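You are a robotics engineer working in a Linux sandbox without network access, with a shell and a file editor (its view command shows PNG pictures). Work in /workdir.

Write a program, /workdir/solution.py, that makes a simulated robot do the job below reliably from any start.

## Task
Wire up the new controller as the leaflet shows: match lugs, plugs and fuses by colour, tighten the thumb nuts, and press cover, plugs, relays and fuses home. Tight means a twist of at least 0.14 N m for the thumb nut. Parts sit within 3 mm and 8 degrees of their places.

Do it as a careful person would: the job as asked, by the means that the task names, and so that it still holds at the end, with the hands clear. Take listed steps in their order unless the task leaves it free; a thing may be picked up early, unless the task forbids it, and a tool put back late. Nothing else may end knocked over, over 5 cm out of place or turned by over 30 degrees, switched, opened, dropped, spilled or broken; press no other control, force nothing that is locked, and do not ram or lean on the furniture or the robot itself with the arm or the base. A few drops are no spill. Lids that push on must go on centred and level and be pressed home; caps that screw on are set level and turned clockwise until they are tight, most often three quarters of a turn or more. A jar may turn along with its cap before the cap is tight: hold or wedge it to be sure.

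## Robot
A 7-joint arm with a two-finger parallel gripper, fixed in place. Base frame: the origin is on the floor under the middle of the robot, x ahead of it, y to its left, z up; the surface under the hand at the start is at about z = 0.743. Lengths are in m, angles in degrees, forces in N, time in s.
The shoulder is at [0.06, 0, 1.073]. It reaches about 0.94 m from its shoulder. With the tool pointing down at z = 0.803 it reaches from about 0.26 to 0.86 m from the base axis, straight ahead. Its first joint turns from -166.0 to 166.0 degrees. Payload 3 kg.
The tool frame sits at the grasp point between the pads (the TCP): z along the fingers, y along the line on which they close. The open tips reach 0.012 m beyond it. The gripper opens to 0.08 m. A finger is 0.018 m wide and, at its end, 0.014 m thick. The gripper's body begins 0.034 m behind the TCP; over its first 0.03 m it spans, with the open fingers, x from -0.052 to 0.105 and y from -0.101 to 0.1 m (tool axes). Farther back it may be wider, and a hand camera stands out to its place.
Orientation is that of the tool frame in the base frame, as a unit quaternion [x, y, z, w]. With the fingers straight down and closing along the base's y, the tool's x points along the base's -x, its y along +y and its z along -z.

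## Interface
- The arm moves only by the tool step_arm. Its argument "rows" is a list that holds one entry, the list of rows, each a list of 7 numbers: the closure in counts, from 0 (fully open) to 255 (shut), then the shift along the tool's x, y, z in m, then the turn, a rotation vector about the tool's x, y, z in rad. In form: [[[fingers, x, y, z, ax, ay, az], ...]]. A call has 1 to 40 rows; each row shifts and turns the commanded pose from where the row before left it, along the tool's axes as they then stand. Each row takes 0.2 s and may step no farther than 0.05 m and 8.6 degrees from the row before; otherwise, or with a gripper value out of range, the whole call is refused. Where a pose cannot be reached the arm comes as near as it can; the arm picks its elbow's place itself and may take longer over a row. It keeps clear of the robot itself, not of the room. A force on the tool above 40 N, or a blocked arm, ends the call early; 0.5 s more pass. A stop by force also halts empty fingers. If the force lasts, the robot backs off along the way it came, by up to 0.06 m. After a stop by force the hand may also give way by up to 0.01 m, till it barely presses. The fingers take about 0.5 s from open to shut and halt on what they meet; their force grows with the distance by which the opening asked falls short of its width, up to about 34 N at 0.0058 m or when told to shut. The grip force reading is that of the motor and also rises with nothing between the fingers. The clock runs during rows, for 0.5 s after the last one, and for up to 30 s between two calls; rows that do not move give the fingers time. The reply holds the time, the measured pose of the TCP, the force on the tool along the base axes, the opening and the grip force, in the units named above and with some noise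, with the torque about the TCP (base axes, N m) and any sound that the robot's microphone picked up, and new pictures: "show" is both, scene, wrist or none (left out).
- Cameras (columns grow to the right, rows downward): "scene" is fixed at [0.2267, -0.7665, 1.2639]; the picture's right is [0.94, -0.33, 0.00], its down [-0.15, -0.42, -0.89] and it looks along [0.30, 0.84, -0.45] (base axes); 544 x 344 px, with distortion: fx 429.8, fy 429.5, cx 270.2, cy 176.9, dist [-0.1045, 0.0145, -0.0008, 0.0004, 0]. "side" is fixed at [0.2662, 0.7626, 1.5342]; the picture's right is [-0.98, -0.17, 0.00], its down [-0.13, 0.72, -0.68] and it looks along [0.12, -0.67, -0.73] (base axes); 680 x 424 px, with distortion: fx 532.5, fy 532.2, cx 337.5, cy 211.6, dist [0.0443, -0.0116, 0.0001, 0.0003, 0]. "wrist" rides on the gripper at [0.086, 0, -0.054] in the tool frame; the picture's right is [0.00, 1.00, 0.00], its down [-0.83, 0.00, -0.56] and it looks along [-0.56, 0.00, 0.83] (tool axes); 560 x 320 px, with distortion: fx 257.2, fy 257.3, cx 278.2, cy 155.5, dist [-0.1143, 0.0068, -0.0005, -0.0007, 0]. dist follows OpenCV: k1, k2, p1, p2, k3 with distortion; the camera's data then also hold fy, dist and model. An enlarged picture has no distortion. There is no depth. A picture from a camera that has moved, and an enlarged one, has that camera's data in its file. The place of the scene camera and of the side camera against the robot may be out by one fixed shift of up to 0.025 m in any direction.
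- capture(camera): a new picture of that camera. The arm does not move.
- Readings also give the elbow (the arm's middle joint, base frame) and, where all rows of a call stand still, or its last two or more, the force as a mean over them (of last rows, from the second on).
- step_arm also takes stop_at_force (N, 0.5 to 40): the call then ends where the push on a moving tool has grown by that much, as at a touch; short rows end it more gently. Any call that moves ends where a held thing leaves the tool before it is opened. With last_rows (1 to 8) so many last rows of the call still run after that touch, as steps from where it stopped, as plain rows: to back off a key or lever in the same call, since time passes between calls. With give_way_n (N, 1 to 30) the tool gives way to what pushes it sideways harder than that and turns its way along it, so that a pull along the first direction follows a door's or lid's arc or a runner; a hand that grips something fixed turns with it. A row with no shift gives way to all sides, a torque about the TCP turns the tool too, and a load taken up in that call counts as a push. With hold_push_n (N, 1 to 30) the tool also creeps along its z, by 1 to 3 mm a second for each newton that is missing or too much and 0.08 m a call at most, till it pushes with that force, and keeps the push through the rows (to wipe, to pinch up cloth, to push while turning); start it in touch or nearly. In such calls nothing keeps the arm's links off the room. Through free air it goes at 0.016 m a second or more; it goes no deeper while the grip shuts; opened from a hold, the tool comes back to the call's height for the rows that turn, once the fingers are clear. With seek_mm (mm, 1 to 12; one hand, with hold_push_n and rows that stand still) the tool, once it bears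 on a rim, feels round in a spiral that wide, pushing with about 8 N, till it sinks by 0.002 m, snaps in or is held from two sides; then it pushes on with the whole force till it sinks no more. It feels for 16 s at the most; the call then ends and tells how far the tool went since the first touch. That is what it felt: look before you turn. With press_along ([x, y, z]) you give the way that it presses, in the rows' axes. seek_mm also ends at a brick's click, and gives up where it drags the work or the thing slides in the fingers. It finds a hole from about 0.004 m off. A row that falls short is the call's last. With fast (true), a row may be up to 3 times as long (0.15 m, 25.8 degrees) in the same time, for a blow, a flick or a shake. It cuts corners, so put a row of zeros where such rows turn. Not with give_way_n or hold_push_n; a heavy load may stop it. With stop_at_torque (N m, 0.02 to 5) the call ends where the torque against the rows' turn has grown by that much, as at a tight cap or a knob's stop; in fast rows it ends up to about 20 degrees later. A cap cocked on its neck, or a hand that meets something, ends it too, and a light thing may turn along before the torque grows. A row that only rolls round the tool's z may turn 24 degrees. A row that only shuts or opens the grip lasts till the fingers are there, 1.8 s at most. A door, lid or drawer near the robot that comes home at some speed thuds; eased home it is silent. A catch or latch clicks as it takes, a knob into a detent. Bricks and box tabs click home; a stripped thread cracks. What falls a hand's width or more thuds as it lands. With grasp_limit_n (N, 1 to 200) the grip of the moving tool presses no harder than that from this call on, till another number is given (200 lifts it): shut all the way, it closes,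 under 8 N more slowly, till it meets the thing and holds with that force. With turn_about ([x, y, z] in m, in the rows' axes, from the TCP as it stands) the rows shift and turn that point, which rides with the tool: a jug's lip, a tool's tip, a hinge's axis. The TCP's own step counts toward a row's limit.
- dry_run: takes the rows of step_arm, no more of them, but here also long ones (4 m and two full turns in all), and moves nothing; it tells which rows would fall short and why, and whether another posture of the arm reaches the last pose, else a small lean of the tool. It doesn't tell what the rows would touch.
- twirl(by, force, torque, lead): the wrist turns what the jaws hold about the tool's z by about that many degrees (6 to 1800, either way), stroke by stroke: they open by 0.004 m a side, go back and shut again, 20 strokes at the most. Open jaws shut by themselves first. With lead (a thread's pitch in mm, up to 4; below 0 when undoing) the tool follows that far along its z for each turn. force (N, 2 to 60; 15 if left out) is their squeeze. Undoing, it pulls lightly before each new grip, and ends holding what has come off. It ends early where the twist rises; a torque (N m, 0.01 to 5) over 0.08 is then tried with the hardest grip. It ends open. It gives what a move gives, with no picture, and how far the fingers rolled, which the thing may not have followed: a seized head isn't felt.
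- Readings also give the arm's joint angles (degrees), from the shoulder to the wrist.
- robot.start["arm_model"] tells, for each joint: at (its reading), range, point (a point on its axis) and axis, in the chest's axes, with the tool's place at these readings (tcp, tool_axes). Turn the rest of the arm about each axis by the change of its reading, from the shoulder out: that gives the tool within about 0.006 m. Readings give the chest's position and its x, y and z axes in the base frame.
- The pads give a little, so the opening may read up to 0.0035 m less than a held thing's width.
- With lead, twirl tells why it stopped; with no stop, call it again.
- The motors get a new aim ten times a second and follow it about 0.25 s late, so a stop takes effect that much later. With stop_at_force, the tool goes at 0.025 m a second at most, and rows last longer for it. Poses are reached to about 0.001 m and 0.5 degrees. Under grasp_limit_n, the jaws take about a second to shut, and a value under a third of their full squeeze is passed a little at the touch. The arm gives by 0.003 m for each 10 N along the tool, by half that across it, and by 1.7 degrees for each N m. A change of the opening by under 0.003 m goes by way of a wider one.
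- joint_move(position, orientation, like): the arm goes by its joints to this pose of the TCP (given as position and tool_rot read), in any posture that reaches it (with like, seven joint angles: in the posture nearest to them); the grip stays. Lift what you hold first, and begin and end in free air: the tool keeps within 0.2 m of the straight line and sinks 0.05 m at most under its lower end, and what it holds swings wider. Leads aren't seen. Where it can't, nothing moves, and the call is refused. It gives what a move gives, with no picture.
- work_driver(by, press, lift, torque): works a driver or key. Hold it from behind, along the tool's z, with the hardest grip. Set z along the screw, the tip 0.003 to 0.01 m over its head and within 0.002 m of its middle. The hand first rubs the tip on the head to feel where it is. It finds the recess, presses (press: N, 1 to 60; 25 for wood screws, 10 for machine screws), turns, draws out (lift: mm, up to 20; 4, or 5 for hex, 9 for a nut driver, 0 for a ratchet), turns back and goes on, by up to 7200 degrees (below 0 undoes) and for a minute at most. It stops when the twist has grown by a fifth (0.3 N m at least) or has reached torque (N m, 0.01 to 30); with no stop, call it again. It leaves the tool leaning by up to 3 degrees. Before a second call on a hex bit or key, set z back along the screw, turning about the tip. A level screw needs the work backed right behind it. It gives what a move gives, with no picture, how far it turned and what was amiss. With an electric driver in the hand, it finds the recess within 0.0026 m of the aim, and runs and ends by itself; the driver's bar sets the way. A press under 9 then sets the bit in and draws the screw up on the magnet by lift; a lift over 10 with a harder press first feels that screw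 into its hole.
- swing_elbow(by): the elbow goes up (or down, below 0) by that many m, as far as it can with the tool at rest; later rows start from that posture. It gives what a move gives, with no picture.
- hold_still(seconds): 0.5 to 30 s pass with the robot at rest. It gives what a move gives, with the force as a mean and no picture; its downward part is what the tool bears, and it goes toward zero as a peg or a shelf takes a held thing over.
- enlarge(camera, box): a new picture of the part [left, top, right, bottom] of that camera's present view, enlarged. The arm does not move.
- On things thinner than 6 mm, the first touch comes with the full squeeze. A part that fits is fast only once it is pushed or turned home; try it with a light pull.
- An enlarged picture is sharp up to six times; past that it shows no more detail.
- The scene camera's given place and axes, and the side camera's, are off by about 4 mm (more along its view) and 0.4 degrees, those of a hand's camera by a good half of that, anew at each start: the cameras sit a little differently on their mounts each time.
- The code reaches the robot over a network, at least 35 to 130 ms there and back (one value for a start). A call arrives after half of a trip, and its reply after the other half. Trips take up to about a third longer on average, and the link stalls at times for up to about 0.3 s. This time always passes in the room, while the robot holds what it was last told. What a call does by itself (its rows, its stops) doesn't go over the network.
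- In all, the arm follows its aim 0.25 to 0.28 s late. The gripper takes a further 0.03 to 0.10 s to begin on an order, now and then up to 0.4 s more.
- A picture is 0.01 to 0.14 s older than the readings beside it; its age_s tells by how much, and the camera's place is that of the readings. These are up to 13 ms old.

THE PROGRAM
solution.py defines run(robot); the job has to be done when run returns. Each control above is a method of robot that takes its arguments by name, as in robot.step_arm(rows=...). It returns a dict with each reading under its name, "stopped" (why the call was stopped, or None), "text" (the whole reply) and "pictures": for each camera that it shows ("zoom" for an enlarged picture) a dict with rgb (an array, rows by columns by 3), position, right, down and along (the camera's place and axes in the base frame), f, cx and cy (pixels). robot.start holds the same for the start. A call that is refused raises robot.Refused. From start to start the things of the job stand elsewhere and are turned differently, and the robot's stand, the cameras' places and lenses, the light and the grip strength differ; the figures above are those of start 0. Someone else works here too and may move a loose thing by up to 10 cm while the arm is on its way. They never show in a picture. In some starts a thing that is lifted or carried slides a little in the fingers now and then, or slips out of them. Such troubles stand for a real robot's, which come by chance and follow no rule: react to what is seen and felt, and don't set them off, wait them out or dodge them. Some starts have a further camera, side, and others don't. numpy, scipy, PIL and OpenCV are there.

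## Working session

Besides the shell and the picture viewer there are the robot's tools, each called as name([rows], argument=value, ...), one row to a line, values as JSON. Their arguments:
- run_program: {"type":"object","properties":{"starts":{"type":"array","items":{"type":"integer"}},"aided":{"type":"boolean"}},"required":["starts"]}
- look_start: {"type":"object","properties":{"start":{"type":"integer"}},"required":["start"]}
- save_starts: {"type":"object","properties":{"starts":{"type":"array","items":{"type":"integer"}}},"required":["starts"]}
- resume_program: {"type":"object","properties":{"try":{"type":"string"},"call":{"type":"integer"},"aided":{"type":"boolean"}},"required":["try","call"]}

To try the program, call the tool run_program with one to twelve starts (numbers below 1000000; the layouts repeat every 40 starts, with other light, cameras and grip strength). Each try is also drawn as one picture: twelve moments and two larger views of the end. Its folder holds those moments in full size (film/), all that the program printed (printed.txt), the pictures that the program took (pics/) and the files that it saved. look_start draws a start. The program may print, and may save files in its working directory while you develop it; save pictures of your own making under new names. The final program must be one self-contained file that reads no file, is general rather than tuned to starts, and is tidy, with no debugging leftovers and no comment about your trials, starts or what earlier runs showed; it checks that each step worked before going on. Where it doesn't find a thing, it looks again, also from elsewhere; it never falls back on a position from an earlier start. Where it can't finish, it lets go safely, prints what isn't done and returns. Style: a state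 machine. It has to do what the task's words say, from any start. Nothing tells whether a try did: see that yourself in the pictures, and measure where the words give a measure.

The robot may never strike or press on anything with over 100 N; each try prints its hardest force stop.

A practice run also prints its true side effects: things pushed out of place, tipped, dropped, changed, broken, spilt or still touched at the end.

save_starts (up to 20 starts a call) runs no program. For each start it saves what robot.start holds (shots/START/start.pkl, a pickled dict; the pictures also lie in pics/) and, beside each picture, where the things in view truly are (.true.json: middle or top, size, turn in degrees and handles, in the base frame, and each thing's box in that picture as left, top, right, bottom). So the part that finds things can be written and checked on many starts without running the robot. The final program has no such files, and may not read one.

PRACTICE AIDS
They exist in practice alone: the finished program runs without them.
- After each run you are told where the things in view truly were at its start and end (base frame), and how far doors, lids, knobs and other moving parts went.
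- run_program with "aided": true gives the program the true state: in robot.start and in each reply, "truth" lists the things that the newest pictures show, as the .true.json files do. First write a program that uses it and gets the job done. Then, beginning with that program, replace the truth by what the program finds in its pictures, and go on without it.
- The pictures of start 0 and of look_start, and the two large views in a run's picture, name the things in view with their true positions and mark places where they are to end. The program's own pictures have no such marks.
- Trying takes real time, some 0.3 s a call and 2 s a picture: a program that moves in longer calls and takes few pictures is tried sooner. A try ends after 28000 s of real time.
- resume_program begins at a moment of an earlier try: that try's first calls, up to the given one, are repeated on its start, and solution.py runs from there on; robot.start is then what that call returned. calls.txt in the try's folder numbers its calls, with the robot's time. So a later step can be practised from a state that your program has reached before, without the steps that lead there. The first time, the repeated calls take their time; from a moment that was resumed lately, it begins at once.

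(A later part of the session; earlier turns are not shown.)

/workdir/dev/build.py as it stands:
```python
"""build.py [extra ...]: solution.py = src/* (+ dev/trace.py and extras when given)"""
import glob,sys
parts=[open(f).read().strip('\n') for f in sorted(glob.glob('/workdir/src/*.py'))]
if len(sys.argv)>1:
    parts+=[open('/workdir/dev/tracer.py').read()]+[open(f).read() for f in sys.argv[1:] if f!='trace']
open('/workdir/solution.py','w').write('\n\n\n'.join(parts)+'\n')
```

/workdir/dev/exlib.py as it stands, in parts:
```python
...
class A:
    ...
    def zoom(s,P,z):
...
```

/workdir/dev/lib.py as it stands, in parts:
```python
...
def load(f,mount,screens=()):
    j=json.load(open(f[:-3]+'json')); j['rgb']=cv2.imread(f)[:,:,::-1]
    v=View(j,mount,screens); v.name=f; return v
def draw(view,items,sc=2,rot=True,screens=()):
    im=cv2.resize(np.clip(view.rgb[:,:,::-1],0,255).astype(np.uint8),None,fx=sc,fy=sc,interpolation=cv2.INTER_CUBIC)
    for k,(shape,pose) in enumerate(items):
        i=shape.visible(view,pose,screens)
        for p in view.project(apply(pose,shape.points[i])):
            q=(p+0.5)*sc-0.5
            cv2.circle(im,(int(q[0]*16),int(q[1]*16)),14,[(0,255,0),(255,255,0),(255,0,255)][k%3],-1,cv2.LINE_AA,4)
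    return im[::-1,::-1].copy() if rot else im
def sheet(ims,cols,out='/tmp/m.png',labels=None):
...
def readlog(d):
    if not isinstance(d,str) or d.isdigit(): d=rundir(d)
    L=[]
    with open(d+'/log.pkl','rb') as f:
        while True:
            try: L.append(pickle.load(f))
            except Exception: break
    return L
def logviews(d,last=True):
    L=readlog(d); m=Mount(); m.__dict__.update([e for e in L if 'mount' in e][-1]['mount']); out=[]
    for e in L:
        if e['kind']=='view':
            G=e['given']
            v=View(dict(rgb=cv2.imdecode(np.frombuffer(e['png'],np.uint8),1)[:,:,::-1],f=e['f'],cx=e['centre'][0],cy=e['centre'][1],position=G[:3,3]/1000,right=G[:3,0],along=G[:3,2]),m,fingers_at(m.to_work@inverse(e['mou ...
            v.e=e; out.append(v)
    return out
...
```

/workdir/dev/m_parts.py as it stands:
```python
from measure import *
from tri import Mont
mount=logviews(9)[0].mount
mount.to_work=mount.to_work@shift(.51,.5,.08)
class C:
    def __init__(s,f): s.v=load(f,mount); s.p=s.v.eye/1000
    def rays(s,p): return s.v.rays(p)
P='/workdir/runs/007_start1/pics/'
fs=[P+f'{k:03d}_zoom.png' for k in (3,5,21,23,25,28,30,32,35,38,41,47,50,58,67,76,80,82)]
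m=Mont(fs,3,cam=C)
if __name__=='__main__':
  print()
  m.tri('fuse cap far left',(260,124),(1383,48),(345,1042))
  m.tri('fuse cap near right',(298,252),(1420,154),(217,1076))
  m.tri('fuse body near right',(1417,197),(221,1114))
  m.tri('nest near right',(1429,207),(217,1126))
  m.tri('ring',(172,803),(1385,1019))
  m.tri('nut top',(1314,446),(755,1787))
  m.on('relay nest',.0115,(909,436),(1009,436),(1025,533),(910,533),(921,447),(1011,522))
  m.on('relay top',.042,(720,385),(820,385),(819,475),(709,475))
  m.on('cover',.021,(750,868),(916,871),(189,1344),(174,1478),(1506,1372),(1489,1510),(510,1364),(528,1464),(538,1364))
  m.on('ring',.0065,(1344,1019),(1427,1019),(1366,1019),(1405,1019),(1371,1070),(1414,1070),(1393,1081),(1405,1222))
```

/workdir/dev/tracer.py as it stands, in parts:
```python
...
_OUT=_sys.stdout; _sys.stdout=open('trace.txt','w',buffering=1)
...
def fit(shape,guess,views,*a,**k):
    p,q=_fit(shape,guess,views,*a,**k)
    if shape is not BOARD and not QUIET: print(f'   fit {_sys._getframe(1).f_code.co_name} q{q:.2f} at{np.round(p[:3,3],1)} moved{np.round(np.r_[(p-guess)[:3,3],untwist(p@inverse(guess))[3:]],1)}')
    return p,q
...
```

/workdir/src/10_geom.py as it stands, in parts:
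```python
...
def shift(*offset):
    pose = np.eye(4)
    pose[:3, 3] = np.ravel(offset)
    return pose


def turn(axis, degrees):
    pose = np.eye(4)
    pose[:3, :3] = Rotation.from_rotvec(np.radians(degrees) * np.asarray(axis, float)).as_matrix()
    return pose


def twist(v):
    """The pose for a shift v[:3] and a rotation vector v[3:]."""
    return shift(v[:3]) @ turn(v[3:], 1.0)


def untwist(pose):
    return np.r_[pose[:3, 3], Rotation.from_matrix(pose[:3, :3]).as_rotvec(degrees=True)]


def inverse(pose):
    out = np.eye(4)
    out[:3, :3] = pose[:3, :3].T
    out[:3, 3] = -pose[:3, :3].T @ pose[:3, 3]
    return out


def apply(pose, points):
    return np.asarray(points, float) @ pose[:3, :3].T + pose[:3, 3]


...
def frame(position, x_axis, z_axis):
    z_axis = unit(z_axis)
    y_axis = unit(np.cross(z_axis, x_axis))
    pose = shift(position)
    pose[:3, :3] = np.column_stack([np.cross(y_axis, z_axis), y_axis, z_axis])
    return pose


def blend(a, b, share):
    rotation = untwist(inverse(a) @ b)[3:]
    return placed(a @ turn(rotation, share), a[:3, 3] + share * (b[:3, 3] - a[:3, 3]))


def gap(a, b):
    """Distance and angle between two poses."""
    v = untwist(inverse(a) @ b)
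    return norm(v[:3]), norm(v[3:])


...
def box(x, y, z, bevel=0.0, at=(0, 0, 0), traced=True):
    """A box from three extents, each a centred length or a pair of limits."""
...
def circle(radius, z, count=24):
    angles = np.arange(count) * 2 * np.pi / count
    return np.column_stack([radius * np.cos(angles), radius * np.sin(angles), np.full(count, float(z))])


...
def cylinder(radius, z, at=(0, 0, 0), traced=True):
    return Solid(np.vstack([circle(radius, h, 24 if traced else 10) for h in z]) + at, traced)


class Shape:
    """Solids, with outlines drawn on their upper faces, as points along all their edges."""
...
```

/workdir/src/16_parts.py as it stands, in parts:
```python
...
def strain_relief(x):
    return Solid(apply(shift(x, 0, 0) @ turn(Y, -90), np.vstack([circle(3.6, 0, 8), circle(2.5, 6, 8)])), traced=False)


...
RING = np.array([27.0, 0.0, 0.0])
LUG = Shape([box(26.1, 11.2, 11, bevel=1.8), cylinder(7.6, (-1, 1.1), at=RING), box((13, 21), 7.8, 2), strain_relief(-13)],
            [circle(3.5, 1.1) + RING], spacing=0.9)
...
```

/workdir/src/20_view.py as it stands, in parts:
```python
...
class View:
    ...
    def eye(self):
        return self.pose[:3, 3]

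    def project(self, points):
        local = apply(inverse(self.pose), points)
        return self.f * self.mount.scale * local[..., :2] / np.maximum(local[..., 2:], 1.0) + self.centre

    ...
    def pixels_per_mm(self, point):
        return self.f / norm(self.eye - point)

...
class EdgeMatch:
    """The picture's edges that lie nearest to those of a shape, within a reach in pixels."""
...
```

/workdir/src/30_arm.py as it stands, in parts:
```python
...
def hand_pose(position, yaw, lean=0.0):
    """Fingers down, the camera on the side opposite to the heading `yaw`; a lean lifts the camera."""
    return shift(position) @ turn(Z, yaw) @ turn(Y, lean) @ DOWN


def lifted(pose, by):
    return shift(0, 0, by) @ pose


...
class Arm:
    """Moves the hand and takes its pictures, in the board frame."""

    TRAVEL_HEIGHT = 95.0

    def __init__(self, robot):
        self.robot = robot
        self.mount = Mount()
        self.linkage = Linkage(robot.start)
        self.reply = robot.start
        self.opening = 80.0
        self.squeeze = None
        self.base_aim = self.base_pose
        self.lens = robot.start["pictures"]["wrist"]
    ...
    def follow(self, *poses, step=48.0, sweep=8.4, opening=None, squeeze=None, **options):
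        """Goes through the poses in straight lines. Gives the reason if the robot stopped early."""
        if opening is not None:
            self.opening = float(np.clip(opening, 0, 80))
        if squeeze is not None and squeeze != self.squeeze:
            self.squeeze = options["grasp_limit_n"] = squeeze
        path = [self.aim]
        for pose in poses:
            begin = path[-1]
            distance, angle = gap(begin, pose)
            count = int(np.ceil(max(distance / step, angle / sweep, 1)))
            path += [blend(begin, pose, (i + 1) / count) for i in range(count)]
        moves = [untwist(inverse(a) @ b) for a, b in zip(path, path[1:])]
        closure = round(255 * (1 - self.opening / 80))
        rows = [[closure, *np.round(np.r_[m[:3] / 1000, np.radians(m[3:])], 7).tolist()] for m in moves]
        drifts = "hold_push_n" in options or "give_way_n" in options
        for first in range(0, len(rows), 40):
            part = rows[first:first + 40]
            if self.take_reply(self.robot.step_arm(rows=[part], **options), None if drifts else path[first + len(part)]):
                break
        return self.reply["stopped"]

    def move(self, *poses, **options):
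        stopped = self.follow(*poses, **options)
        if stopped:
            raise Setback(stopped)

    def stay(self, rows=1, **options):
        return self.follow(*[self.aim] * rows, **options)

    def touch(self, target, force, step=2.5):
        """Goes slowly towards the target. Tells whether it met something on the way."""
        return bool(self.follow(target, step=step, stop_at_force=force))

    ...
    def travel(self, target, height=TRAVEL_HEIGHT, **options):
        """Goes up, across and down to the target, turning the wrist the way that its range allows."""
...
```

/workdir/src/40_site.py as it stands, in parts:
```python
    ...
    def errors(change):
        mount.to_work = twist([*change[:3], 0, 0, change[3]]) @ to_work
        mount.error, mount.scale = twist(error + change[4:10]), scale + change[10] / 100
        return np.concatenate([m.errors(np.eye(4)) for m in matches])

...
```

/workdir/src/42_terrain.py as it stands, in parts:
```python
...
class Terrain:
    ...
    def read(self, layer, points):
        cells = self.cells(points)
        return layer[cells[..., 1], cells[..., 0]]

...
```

View /tmp/m.png

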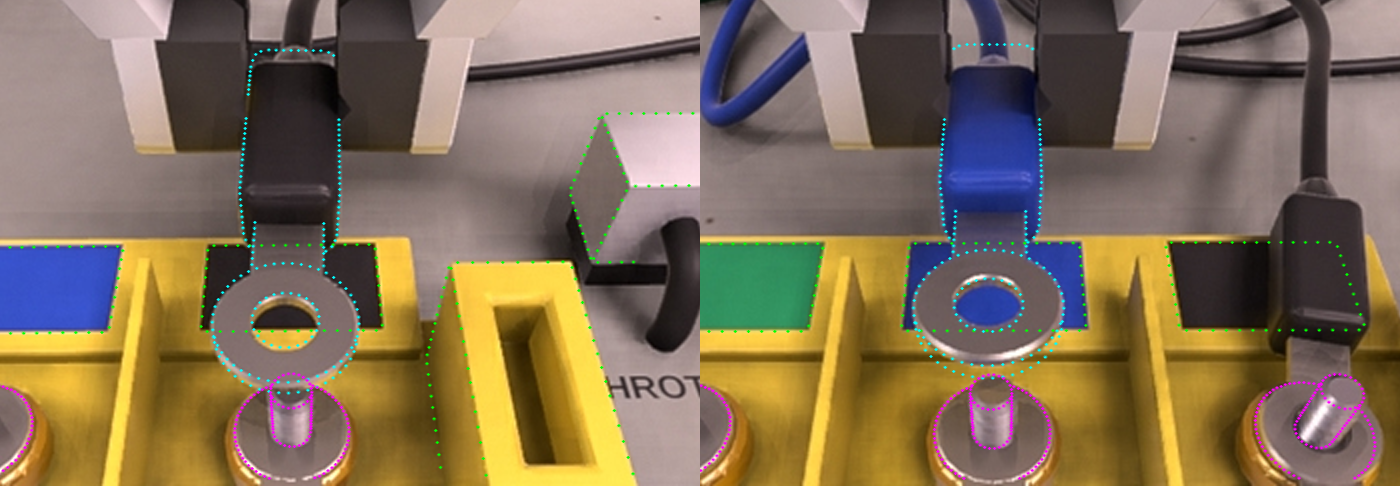

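```bash
cd /workdir/dev; cat >> lib.py <<'E'
def crop(v,items,point,mm=(70,45),width=480,screens=()):
    sc=width/(mm[0]*v.pixels_per_mm(point)); im=draw(v,items,sc,rot=False,screens=screens)
    return cv2.getRectSubPix(im,(width,int(width*mm[1]/mm[0])),tuple(map(float,v.project(np.array(point,float))*sc)))[::-1,::-1].copy()
E
python3 - <<'E'
from lib import *
V=logviews(13)
P0=shift(96.7,190.2,5.5)@turn(Z,93)
P,q=fit(LUG,P0,[V[12],V[13]],(3,3,3,5,5,8)); print(untwist(inverse(P0)@P),q)
P1,q=fit(LUG,P0,[V[12],V[13]],(3,3,.01,.01,.01,8)); print(untwist(inverse(P0)@P1),q)
e=[e for e in readlog(13) if e['kind']=='state' and e['state']=='put_in'][1]; v=V[14]; H=v.e['pose']@e['held']
best=None
for pitch in (-12,-8,-4,0,4):
    G,q=fit(LUG,H@shift(-8,0,0)@turn(Y,pitch)@shift(8,0,0),[v],(1,.3,1,2,6,2),axes=v.e['pose']); print(pitch,untwist(inverse(H)@G),q,apply(G,RING)-apply(H,RING))
    if not best or q>best[1]: best=G,q
sheet([crop(V[12],[(LUG,P1)],apply(P1,(8,0,0)),(64,56)),crop(V[13],[(LUG,P1)],apply(P1,(8,0,0)),(64,56)),crop(v,[(LUG,best[0])],apply(H,(12,0,0)),(44,38))],3)
E
```

```text
[-0.17  0.    1.75  1.59  2.45 -0.48] 0.733502538071066
[-0.14 -0.6  -0.    0.   -0.    0.53] 0.6994949494949495
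-12 [ -0.19  -0.09   0.61   0.44 -12.21   0.37] 0.40963855421686746 [ 0.9  -0.08  6.3 ]
-8 [-0.05  0.1  -0.02  0.42 -8.94 -0.61] 0.4378698224852071 [0.44 0.18 4.16]
-4 [-0.09  0.06 -0.8   0.57 -3.95 -0.21] 0.6646706586826348 [0.17 0.05 1.06]
0 [ 0.19  0.06 -0.88  0.64 -2.81 -0.19] 0.7396449704142012 [-0.15  0.04  0.45]
4 [ 0.07  0.03  0.11  0.16  0.06 -0.09] 0.7100591715976331 [-0.07  0.02  0.09]
```

View /tmp/m.png

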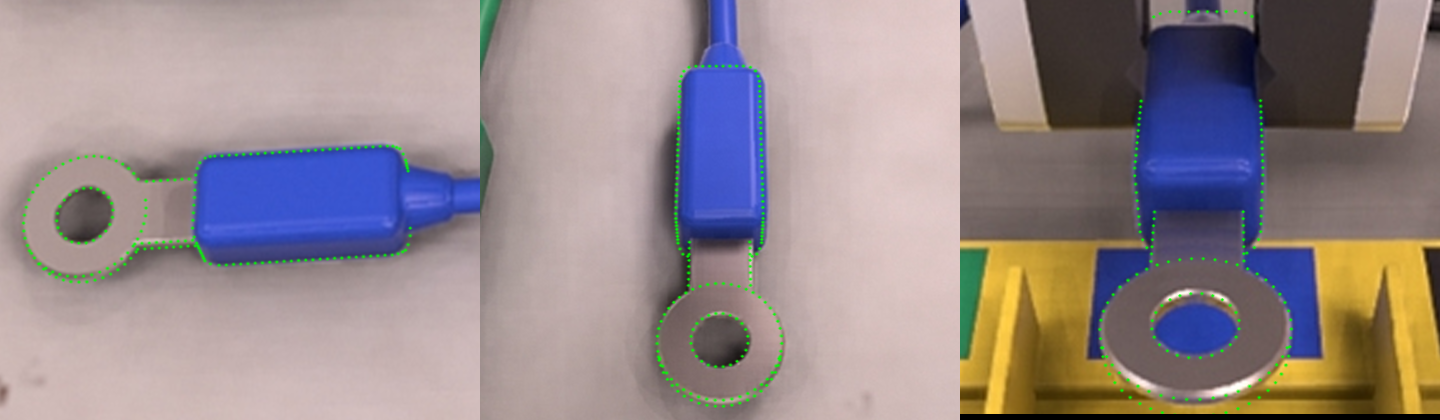

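```bash
cd /workdir && cat > ex/fine.py <<'E'
def run(robot):
    arm=Arm(robot); arm.mount.to_work=shift(-375,-50,-743)
    P=hand_pose((36,-40,60),0); arm.travel(P,opening=20); o=[]
    def rep(tag,rows): _OUT.write(tag+' '+' '.join(','.join(f'{x:.1f}' for x in np.ravel(r)) for r in rows)+'\n')
    for ax in (1,0):
        o=[]
        for k in list(range(1,11))+list(range(9,-1,-1)):
            arm.move(shift(np.eye(3)[ax]*.2*k)@P); o.append((arm.pose-P)[ax,3])
        rep(f'A{ax}',o)
    rng=np.random.default_rng(0); T=[shift(rng.uniform(-30,30,3)*(1,1,0))@P for _ in range(7)]
    for mode in 'hold','spiral','slow','down':
        o=[]
        for Q in T:
            arm.move(lifted(Q,20))
            if mode=='hold': arm.move(Q); a=(arm.pose-Q)[:2,3]; arm.stay(15); o.append(np.r_[a,(arm.pose-Q)[:2,3]]); continue
            if mode=='spiral': arm.move(*[shift(r*np.cos(i*1.57),r*np.sin(i*1.57),0)@Q for i,r in enumerate(np.linspace(2.5,0,16))])
            if mode=='slow': arm.move(shift(3,3,0)@Q,*[shift(r,r,0)@Q for r in np.linspace(3,0,10)])
            if mode=='down': arm.touch(Q,4)
            o.append((arm.pose-Q)[:3,3])
        rep(mode,o)
E
python3 dev/build.py ex/fine.py
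```

```text
(no output)
```

run_program(starts=[0])

```text
start 0: the program ran to its end; ended at 150 s after 104 calls; force stops 0; side effects: none; picture: runs/014_start0/film.png
truly, at the start (base frame, m): red power lug middle [0.617, 0.283, 0.749], turned -115.0 degrees; yellow power lug middle [0.568, 0.274, 0.748], turned -90.0 degrees; green power lug middle [0.51, 0.258, 0.748], turned -90.0 degrees; blue power lug middle [0.471, 0.248, 0.748], turned -87.0 degrees; black power lug middle [0.441, 0.16, 0.748], turned -89.0 degrees; thumb nut middle [0.281, 0.379, 0.75], turned -93.0 degrees; thumb nut middle [0.308, 0.342, 0.75], turned -90.0 degrees; thumb nut middle [0.285, 0.272, 0.75], turned -87.0 degrees; thumb nut middle [0.29, 0.229, 0.75], turned -19.0 degrees; thumb nut middle [0.282, 0.092, 0.75], turned 156.0 degrees; terminal cover middle [0.577, 0.38, 0.752], turned -1.0 degrees; white throttle plug middle [0.485, -0.187, 0.749], turned -2.0 degrees; orange hall plug middle [0.55, -0.175, 0.749], turned 5.0 degrees; purple brake plug middle [0.606, -0.206, 0.749], turned 0.0 degrees; power relay middle [0.37, 0.37, 0.765], turned -90.0 degrees; power relay middle [0.373, 0.305, 0.765], turned 178.0 degrees
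truly, at the end (base frame, m): red power lug middle [0.617, 0.283, 0.749], turned -115.0 degrees; yellow power lug middle [0.568, 0.274, 0.748], turned -90.0 degrees; green power lug middle [0.51, 0.258, 0.748], turned -90.0 degrees; blue power lug middle [0.471, 0.248, 0.748], turned -87.0 degrees; black power lug middle [0.441, 0.16, 0.748], turned -89.0 degrees; thumb nut middle [0.281, 0.379, 0.75], turned -93.0 degrees; thumb nut middle [0.308, 0.342, 0.75], turned -90.0 degrees; thumb nut middle [0.285, 0.272, 0.75], turned -87.0 degrees; thumb nut middle [0.29, 0.229, 0.75], turned -19.0 degrees; thumb nut middle [0.282, 0.092, 0.75], turned 156.0 degrees; terminal cover middle [0.577, 0.38, 0.752], turned -1.0 degrees; white throttle plug middle [0.485, -0.187, 0.749], turned -2.0 degrees; orange hall plug middle [0.55, -0.175, 0.749], turned 5.0 degrees; purple brake plug middle [0.606, -0.206, 0.749], turned 0.0 degrees; power relay middle [0.37, 0.37, 0.765], turned -90.0 degrees; power relay middle [0.373, 0.305, 0.765], turned 178.0 degrees
A1 -0.3 -0.3 0.5 0.6 0.5 1.2 1.1 1.1 1.1 2.0 1.9 0.8 0.9 0.9 0.9 0.9 0.0 0.1 0.1 0.1
A0 -0.7 -0.7 0.4 0.5 0.5 0.5 0.5 1.6 1.7 1.7 1.7 1.7 1.7 0.6 0.5 0.5 0.5 0.5 0.5 -0.5
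hold -0.6,-0.1,-0.9,-0.1 -0.5,-0.1,-0.5,0.0 0.5,-0.2,0.2,-0.2 -0.0,-0.6,-0.2,-0.7 -0.3,-0.2,-0.3,-0.4 0.5,-0.6,0.4,-0.3 -0.2,-1.2,-0.4,-0.9
spiral -0.3,0.2,0.0 -0.1,-0.2,0.5 -0.3,-0.2,-0.2 -0.8,0.0,0.1 -0.4,-0.7,0.1 -0.6,0.3,-0.3 -0.6,-0.7,0.0
slow 0.1,-0.1,0.2 -0.3,0.7,-0.3 0.6,0.6,0.1 1.0,1.2,0.3 1.2,1.1,0.3 1.6,1.7,-0.2 2.2,2.4,-0.4
down 1.3,2.0,0.6 2.4,1.8,0.4 1.6,1.7,0.4 1.6,2.0,0.2 1.9,1.9,0.8 1.2,2.6,0.8 1.8,1.8,0.7
```

```bash
cd /workdir && sed -n '70,72p' runs/014_start0/calls.txt | cut -c1-300; python3 - <<'E'
s=open('src/30_arm.py').read()
a=s.index('        path = [self.aim]'); b=s.index('        drifts =')
s=s[:a]+'''        closure = round(255 * (1 - self.opening / 80))
        path, rows = [self.aim], []
        for begin, end in zip((self.aim, *poses), poses):
            distance, angle = gap(begin, end)
            count = int(np.ceil(max(distance / step, angle / sweep, 1)))
            for i in range(count):
                change = untwist(inverse(path[-1]) @ blend(begin, end, (i + 1) / count))
                row = np.round(change * self.ROW_UNITS, 4)
                rows.append([closure, *row.tolist()])
                path.append(path[-1] @ twist(row / self.ROW_UNITS))
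'''+s[b:]
s=s.replace('    TRAVEL_HEIGHT = 95.0\n','    TRAVEL_HEIGHT = 95.0\n    ROW_UNITS = np.repeat([0.001, np.pi / 180], 3)\n')
open('src/30_arm.py','w').write(s)
s=open('ex/fine.py').read()
s=s.replace('for ax in (1,0)','for ax in ()').replace("'hold','spiral','slow','down'","'slow','spiral','zig','down','far'")
s=s.replace("            if mode=='down'","""            if mode=='zig': arm.move(*[shift(r*(-1)**i,r*(-1)**i,0)@Q for i,r in enumerate(np.linspace(2,0,12))])
            if mode=='far': arm.travel(hand_pose((150,200,200),rng.uniform(-90,160),rng.uniform(0,30))); arm.travel(Q)
            if mode=='down'""")
open('ex/fine.py','w').write(s)
E
python3 dev/build.py ex/fine.py
```

```text
70 88.6 s step_arm
71 89.6 s step_arm
72 93.3 s step_arm
```

run_program(starts=[0])

```text
start 0: the program ran to its end; ended at 160 s after 78 calls; force stops 0; side effects: none; picture: runs/015_start0/film.png
truly, at the start (base frame, m): red power lug middle [0.617, 0.283, 0.749], turned -115.0 degrees; yellow power lug middle [0.568, 0.274, 0.748], turned -90.0 degrees; green power lug middle [0.51, 0.258, 0.748], turned -90.0 degrees; blue power lug middle [0.471, 0.248, 0.748], turned -87.0 degrees; black power lug middle [0.441, 0.16, 0.748], turned -89.0 degrees; thumb nut middle [0.281, 0.379, 0.75], turned -93.0 degrees; thumb nut middle [0.308, 0.342, 0.75], turned -90.0 degrees; thumb nut middle [0.285, 0.272, 0.75], turned -87.0 degrees; thumb nut middle [0.29, 0.229, 0.75], turned -19.0 degrees; thumb nut middle [0.282, 0.092, 0.75], turned 156.0 degrees; terminal cover middle [0.577, 0.38, 0.752], turned -1.0 degrees; white throttle plug middle [0.485, -0.187, 0.749], turned -2.0 degrees; orange hall plug middle [0.55, -0.175, 0.749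], turned 5.0 degrees; purple brake plug middle [0.606, -0.206, 0.749], turned 0.0 degrees; power relay middle [0.37, 0.37, 0.765], turned -90.0 degrees; power relay middle [0.373, 0.305, 0.765], turned 178.0 degrees
truly, at the end (base frame, m): red power lug middle [0.617, 0.283, 0.749], turned -115.0 degrees; yellow power lug middle [0.568, 0.274, 0.748], turned -90.0 degrees; green power lug middle [0.51, 0.258, 0.748], turned -90.0 degrees; blue power lug middle [0.471, 0.248, 0.748], turned -87.0 degrees; black power lug middle [0.441, 0.16, 0.748], turned -89.0 degrees; thumb nut middle [0.281, 0.379, 0.75], turned -93.0 degrees; thumb nut middle [0.308, 0.342, 0.75], turned -90.0 degrees; thumb nut middle [0.285, 0.272, 0.75], turned -87.0 degrees; thumb nut middle [0.29, 0.229, 0.75], turned -19.0 degrees; thumb nut middle [0.282, 0.092, 0.75], turned 156.0 degrees; terminal cover middle [0.577, 0.38, 0.752], turned -1.0 degrees; white throttle plug middle [0.485, -0.187, 0.749], turned -2.0 degrees; orange hall plug middle [0.55, -0.175, 0.749], turned 5.0 degrees; purple brake plug middle [0.606, -0.206, 0.749], turned 0.0 degrees; power relay middle [0.37, 0.37, 0.765], turned -90.0 degrees; power relay middle [0.373, 0.305, 0.765], turned 178.0 degrees
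slow 0.2,-0.4,0.1 0.2,-0.7,-0.1 0.3,-0.1,-0.2 -0.1,0.3,0.0 0.2,-0.3,0.0 0.6,0.1,-0.1 0.2,0.6,-0.4
spiral -0.3,0.2,-0.1 0.2,0.4,-0.3 -0.3,-0.2,-0.1 -0.0,-0.6,-0.3 0.3,-0.0,-0.4 0.3,-0.3,0.0 0.3,0.1,0.3
zig -0.2,-0.1,-0.3 -0.4,-0.3,0.2 -0.1,-0.3,-0.2 -0.2,-0.3,-0.2 -0.0,-0.0,-0.1 -0.4,-0.1,0.2 -0.8,-0.1,-0.3
down -0.1,0.1,0.3 -0.2,-0.2,-0.1 0.4,-0.1,0.9 0.1,-0.4,0.5 -0.3,-0.0,-0.1 0.3,-0.7,0.0 0.0,-0.5,0.2
far -0.4,-0.3,0.3 -0.9,0.2,0.2 0.1,0.3,1.0 -0.7,-0.3,0.2 0.1,-0.8,-0.5 0.6,-0.1,0.5 0.6,0.2,0.6
```

```bash
cd /workdir
cd dev; cat > m_par.py <<'E'
from lib import *
from m_parts import mount
fs=sorted(glob.glob('/workdir/runs/007_start1/pics/*zoom.png'))
V=lambda k,n=4:[load(fs[k+7*i],mount) for i in range(n)]
def rounded(r,z0,z1,b): return np.vstack([circle(r-b,z0),circle(r-.3*b,z0+.3*b),circle(r,z0+b),circle(r,z1-b),circle(r-.3*b,z1-.3*b),circle(r-b,z1)])
def tune(name,fn,p,items,slack):
    def cost(p):
        s=fn(**p);E=[];Ts=[]
        for T,vs in items:
            T,_=fit(s,T,vs,slack,(1,.6)); Ts.append(T)
            for v in vs:
                m=EdgeMatch(v,s,T,4); E.append(np.where(m.weight>.1,np.minimum(abs(m.errors(T)),2),2))
        return np.concatenate(E).mean(),Ts
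    items=[(fit(fn(**p),T,vs,slack,(3,2,2,1.4,1,.6))[0],vs) for T,vs in items]
    best,_=cost(p); b0=best
    for st in (.4,.4,.2,.2,.1):
        for k in p:
            for d in (st,-st):
                q=dict(p);q[k]=round(q[k]+d,2)
                try: c,Ts=cost(q)
                except Exception: continue
                if c<best: best,p=c,q;break
    print(name,round(b0,2),round(best,2),p,[untwist(T) for T in cost(p)[1]])
W=logviews(13)
tune('lug',lambda L,w,h,b,rx,R,z0,z1,r,nw:Shape([box(L,w,h,bevel=b),cylinder(R,(z0,z1),at=(rx,0,0)),box((13,21),nw,(z0,z1)),strain_relief(-13)],[circle(r,z1)+(rx,0,0)],spacing=.9),
 dict(L=26.,w=10.8,h=11.,b=1.8,rx=27.,R=7.6,z0=-.4,z1=1.1,r=3.5,nw=7.8),[(shift(104,183,5.5)@turn(Z,97),V(4)),(shift(96.7,190.2,5.5)@turn(Z,93),W[12:14]),(shift(66.1,102,5.5)@turn(Z,91),W[7:9])],(3,3,.05,.1,.1,3))
tune('plug',lambda L,w,h,b,n,nw,nh:Shape([box(L,w,h,bevel=b),box((9,n),nw,nh,bevel=b),strain_relief(-11)],spacing=.9),dict(L=22.,w=20.,h=13.,b=1.,n=21.,nw=15.3,nh=8.5),[(shift(110,-216,6.5)@turn(Z,-86),V(6))],(3,3,.05,.1,.1,3))
tune('nut',lambda R,z0,z1:Shape([cylinder(R,(z0,z1))],spacing=.9),dict(R=10.1,z0=6.,z1=19.7),[(shift(-74,206,-3),V(3,5))],(3,3,.01,.01,.01,.01))
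tune('relay',lambda a,b,t,bv,a2,b2,s,pl,pw,px,py:Shape([box(a,b,(s,t),bevel=bv),box(a2,b2,(-14.2,s)),box(.8,pw,(pl,-14),at=(px,0,0))]+[box(pw,.8,(pl,-14),at=p) for p in ((-px,0,0),(0,py,0),(0,-py,0))]),
 dict(a=30.3,b=28.3,t=14.2,bv=1.2,a2=30.6,b2=28.6,s=-11.5,pl=-25.5,pw=6.3,px=8.6,py=8.6),[(frame((62,267,13),-Y,X),V(1,5)),(shift(-5,320,28),V(2))],(3,3,3,5,5,5))
E
timeout 550 python3 m_par.py 2>&1 | tail -5
```

```text
lug 1.07 0.92 {'L': 25.6, 'w': 11.4, 'h': 10.8, 'b': 1.9, 'rx': 27.1, 'R': 7.6, 'z0': 0.1, 'z1': 1.3, 'r': 3.5, 'nw': 7.8} [array([104.77, 182.86,   5.52,   0.04,  -0.01,  97.1 ]), array([ 97.27, 190.1 ,   5.5 ,   0.01,   0.  ,  93.56]), array([ 66.43, 101.81,   5.51,   0.01,  -0.01,  90.64])]
plug 0.91 0.86 {'L': 22.0, 'w': 20.0, 'h': 12.5, 'b': 1.0, 'n': 21.0, 'nw': 15.3, 'nh': 8.3} [array([ 110.78, -216.6 ,    6.49,    0.03,   -0.03,  -86.05])]
nut 1.17 1.15 {'R': 10.1, 'z0': 6.2, 'z1': 19.5} [array([-73.37, 206.39,  -3.  ,  -0.  ,   0.  ,   0.  ])]
relay 1.18 0.92 {'a': 30.5, 'b': 28.2, 't': 14.8, 'bv': 0.4, 'a2': 30.1, 'b2': 28.0, 's': -11.6, 'pl': -24.6, 'pw': 6.2, 'px': 8.6, 'py': 8.5} [array([ 61.51, 267.36,  12.67, -73.1 ,  67.16, -75.35]), array([ -5.42, 320.23,  26.97,   0.92,   2.21,   0.41])]
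```

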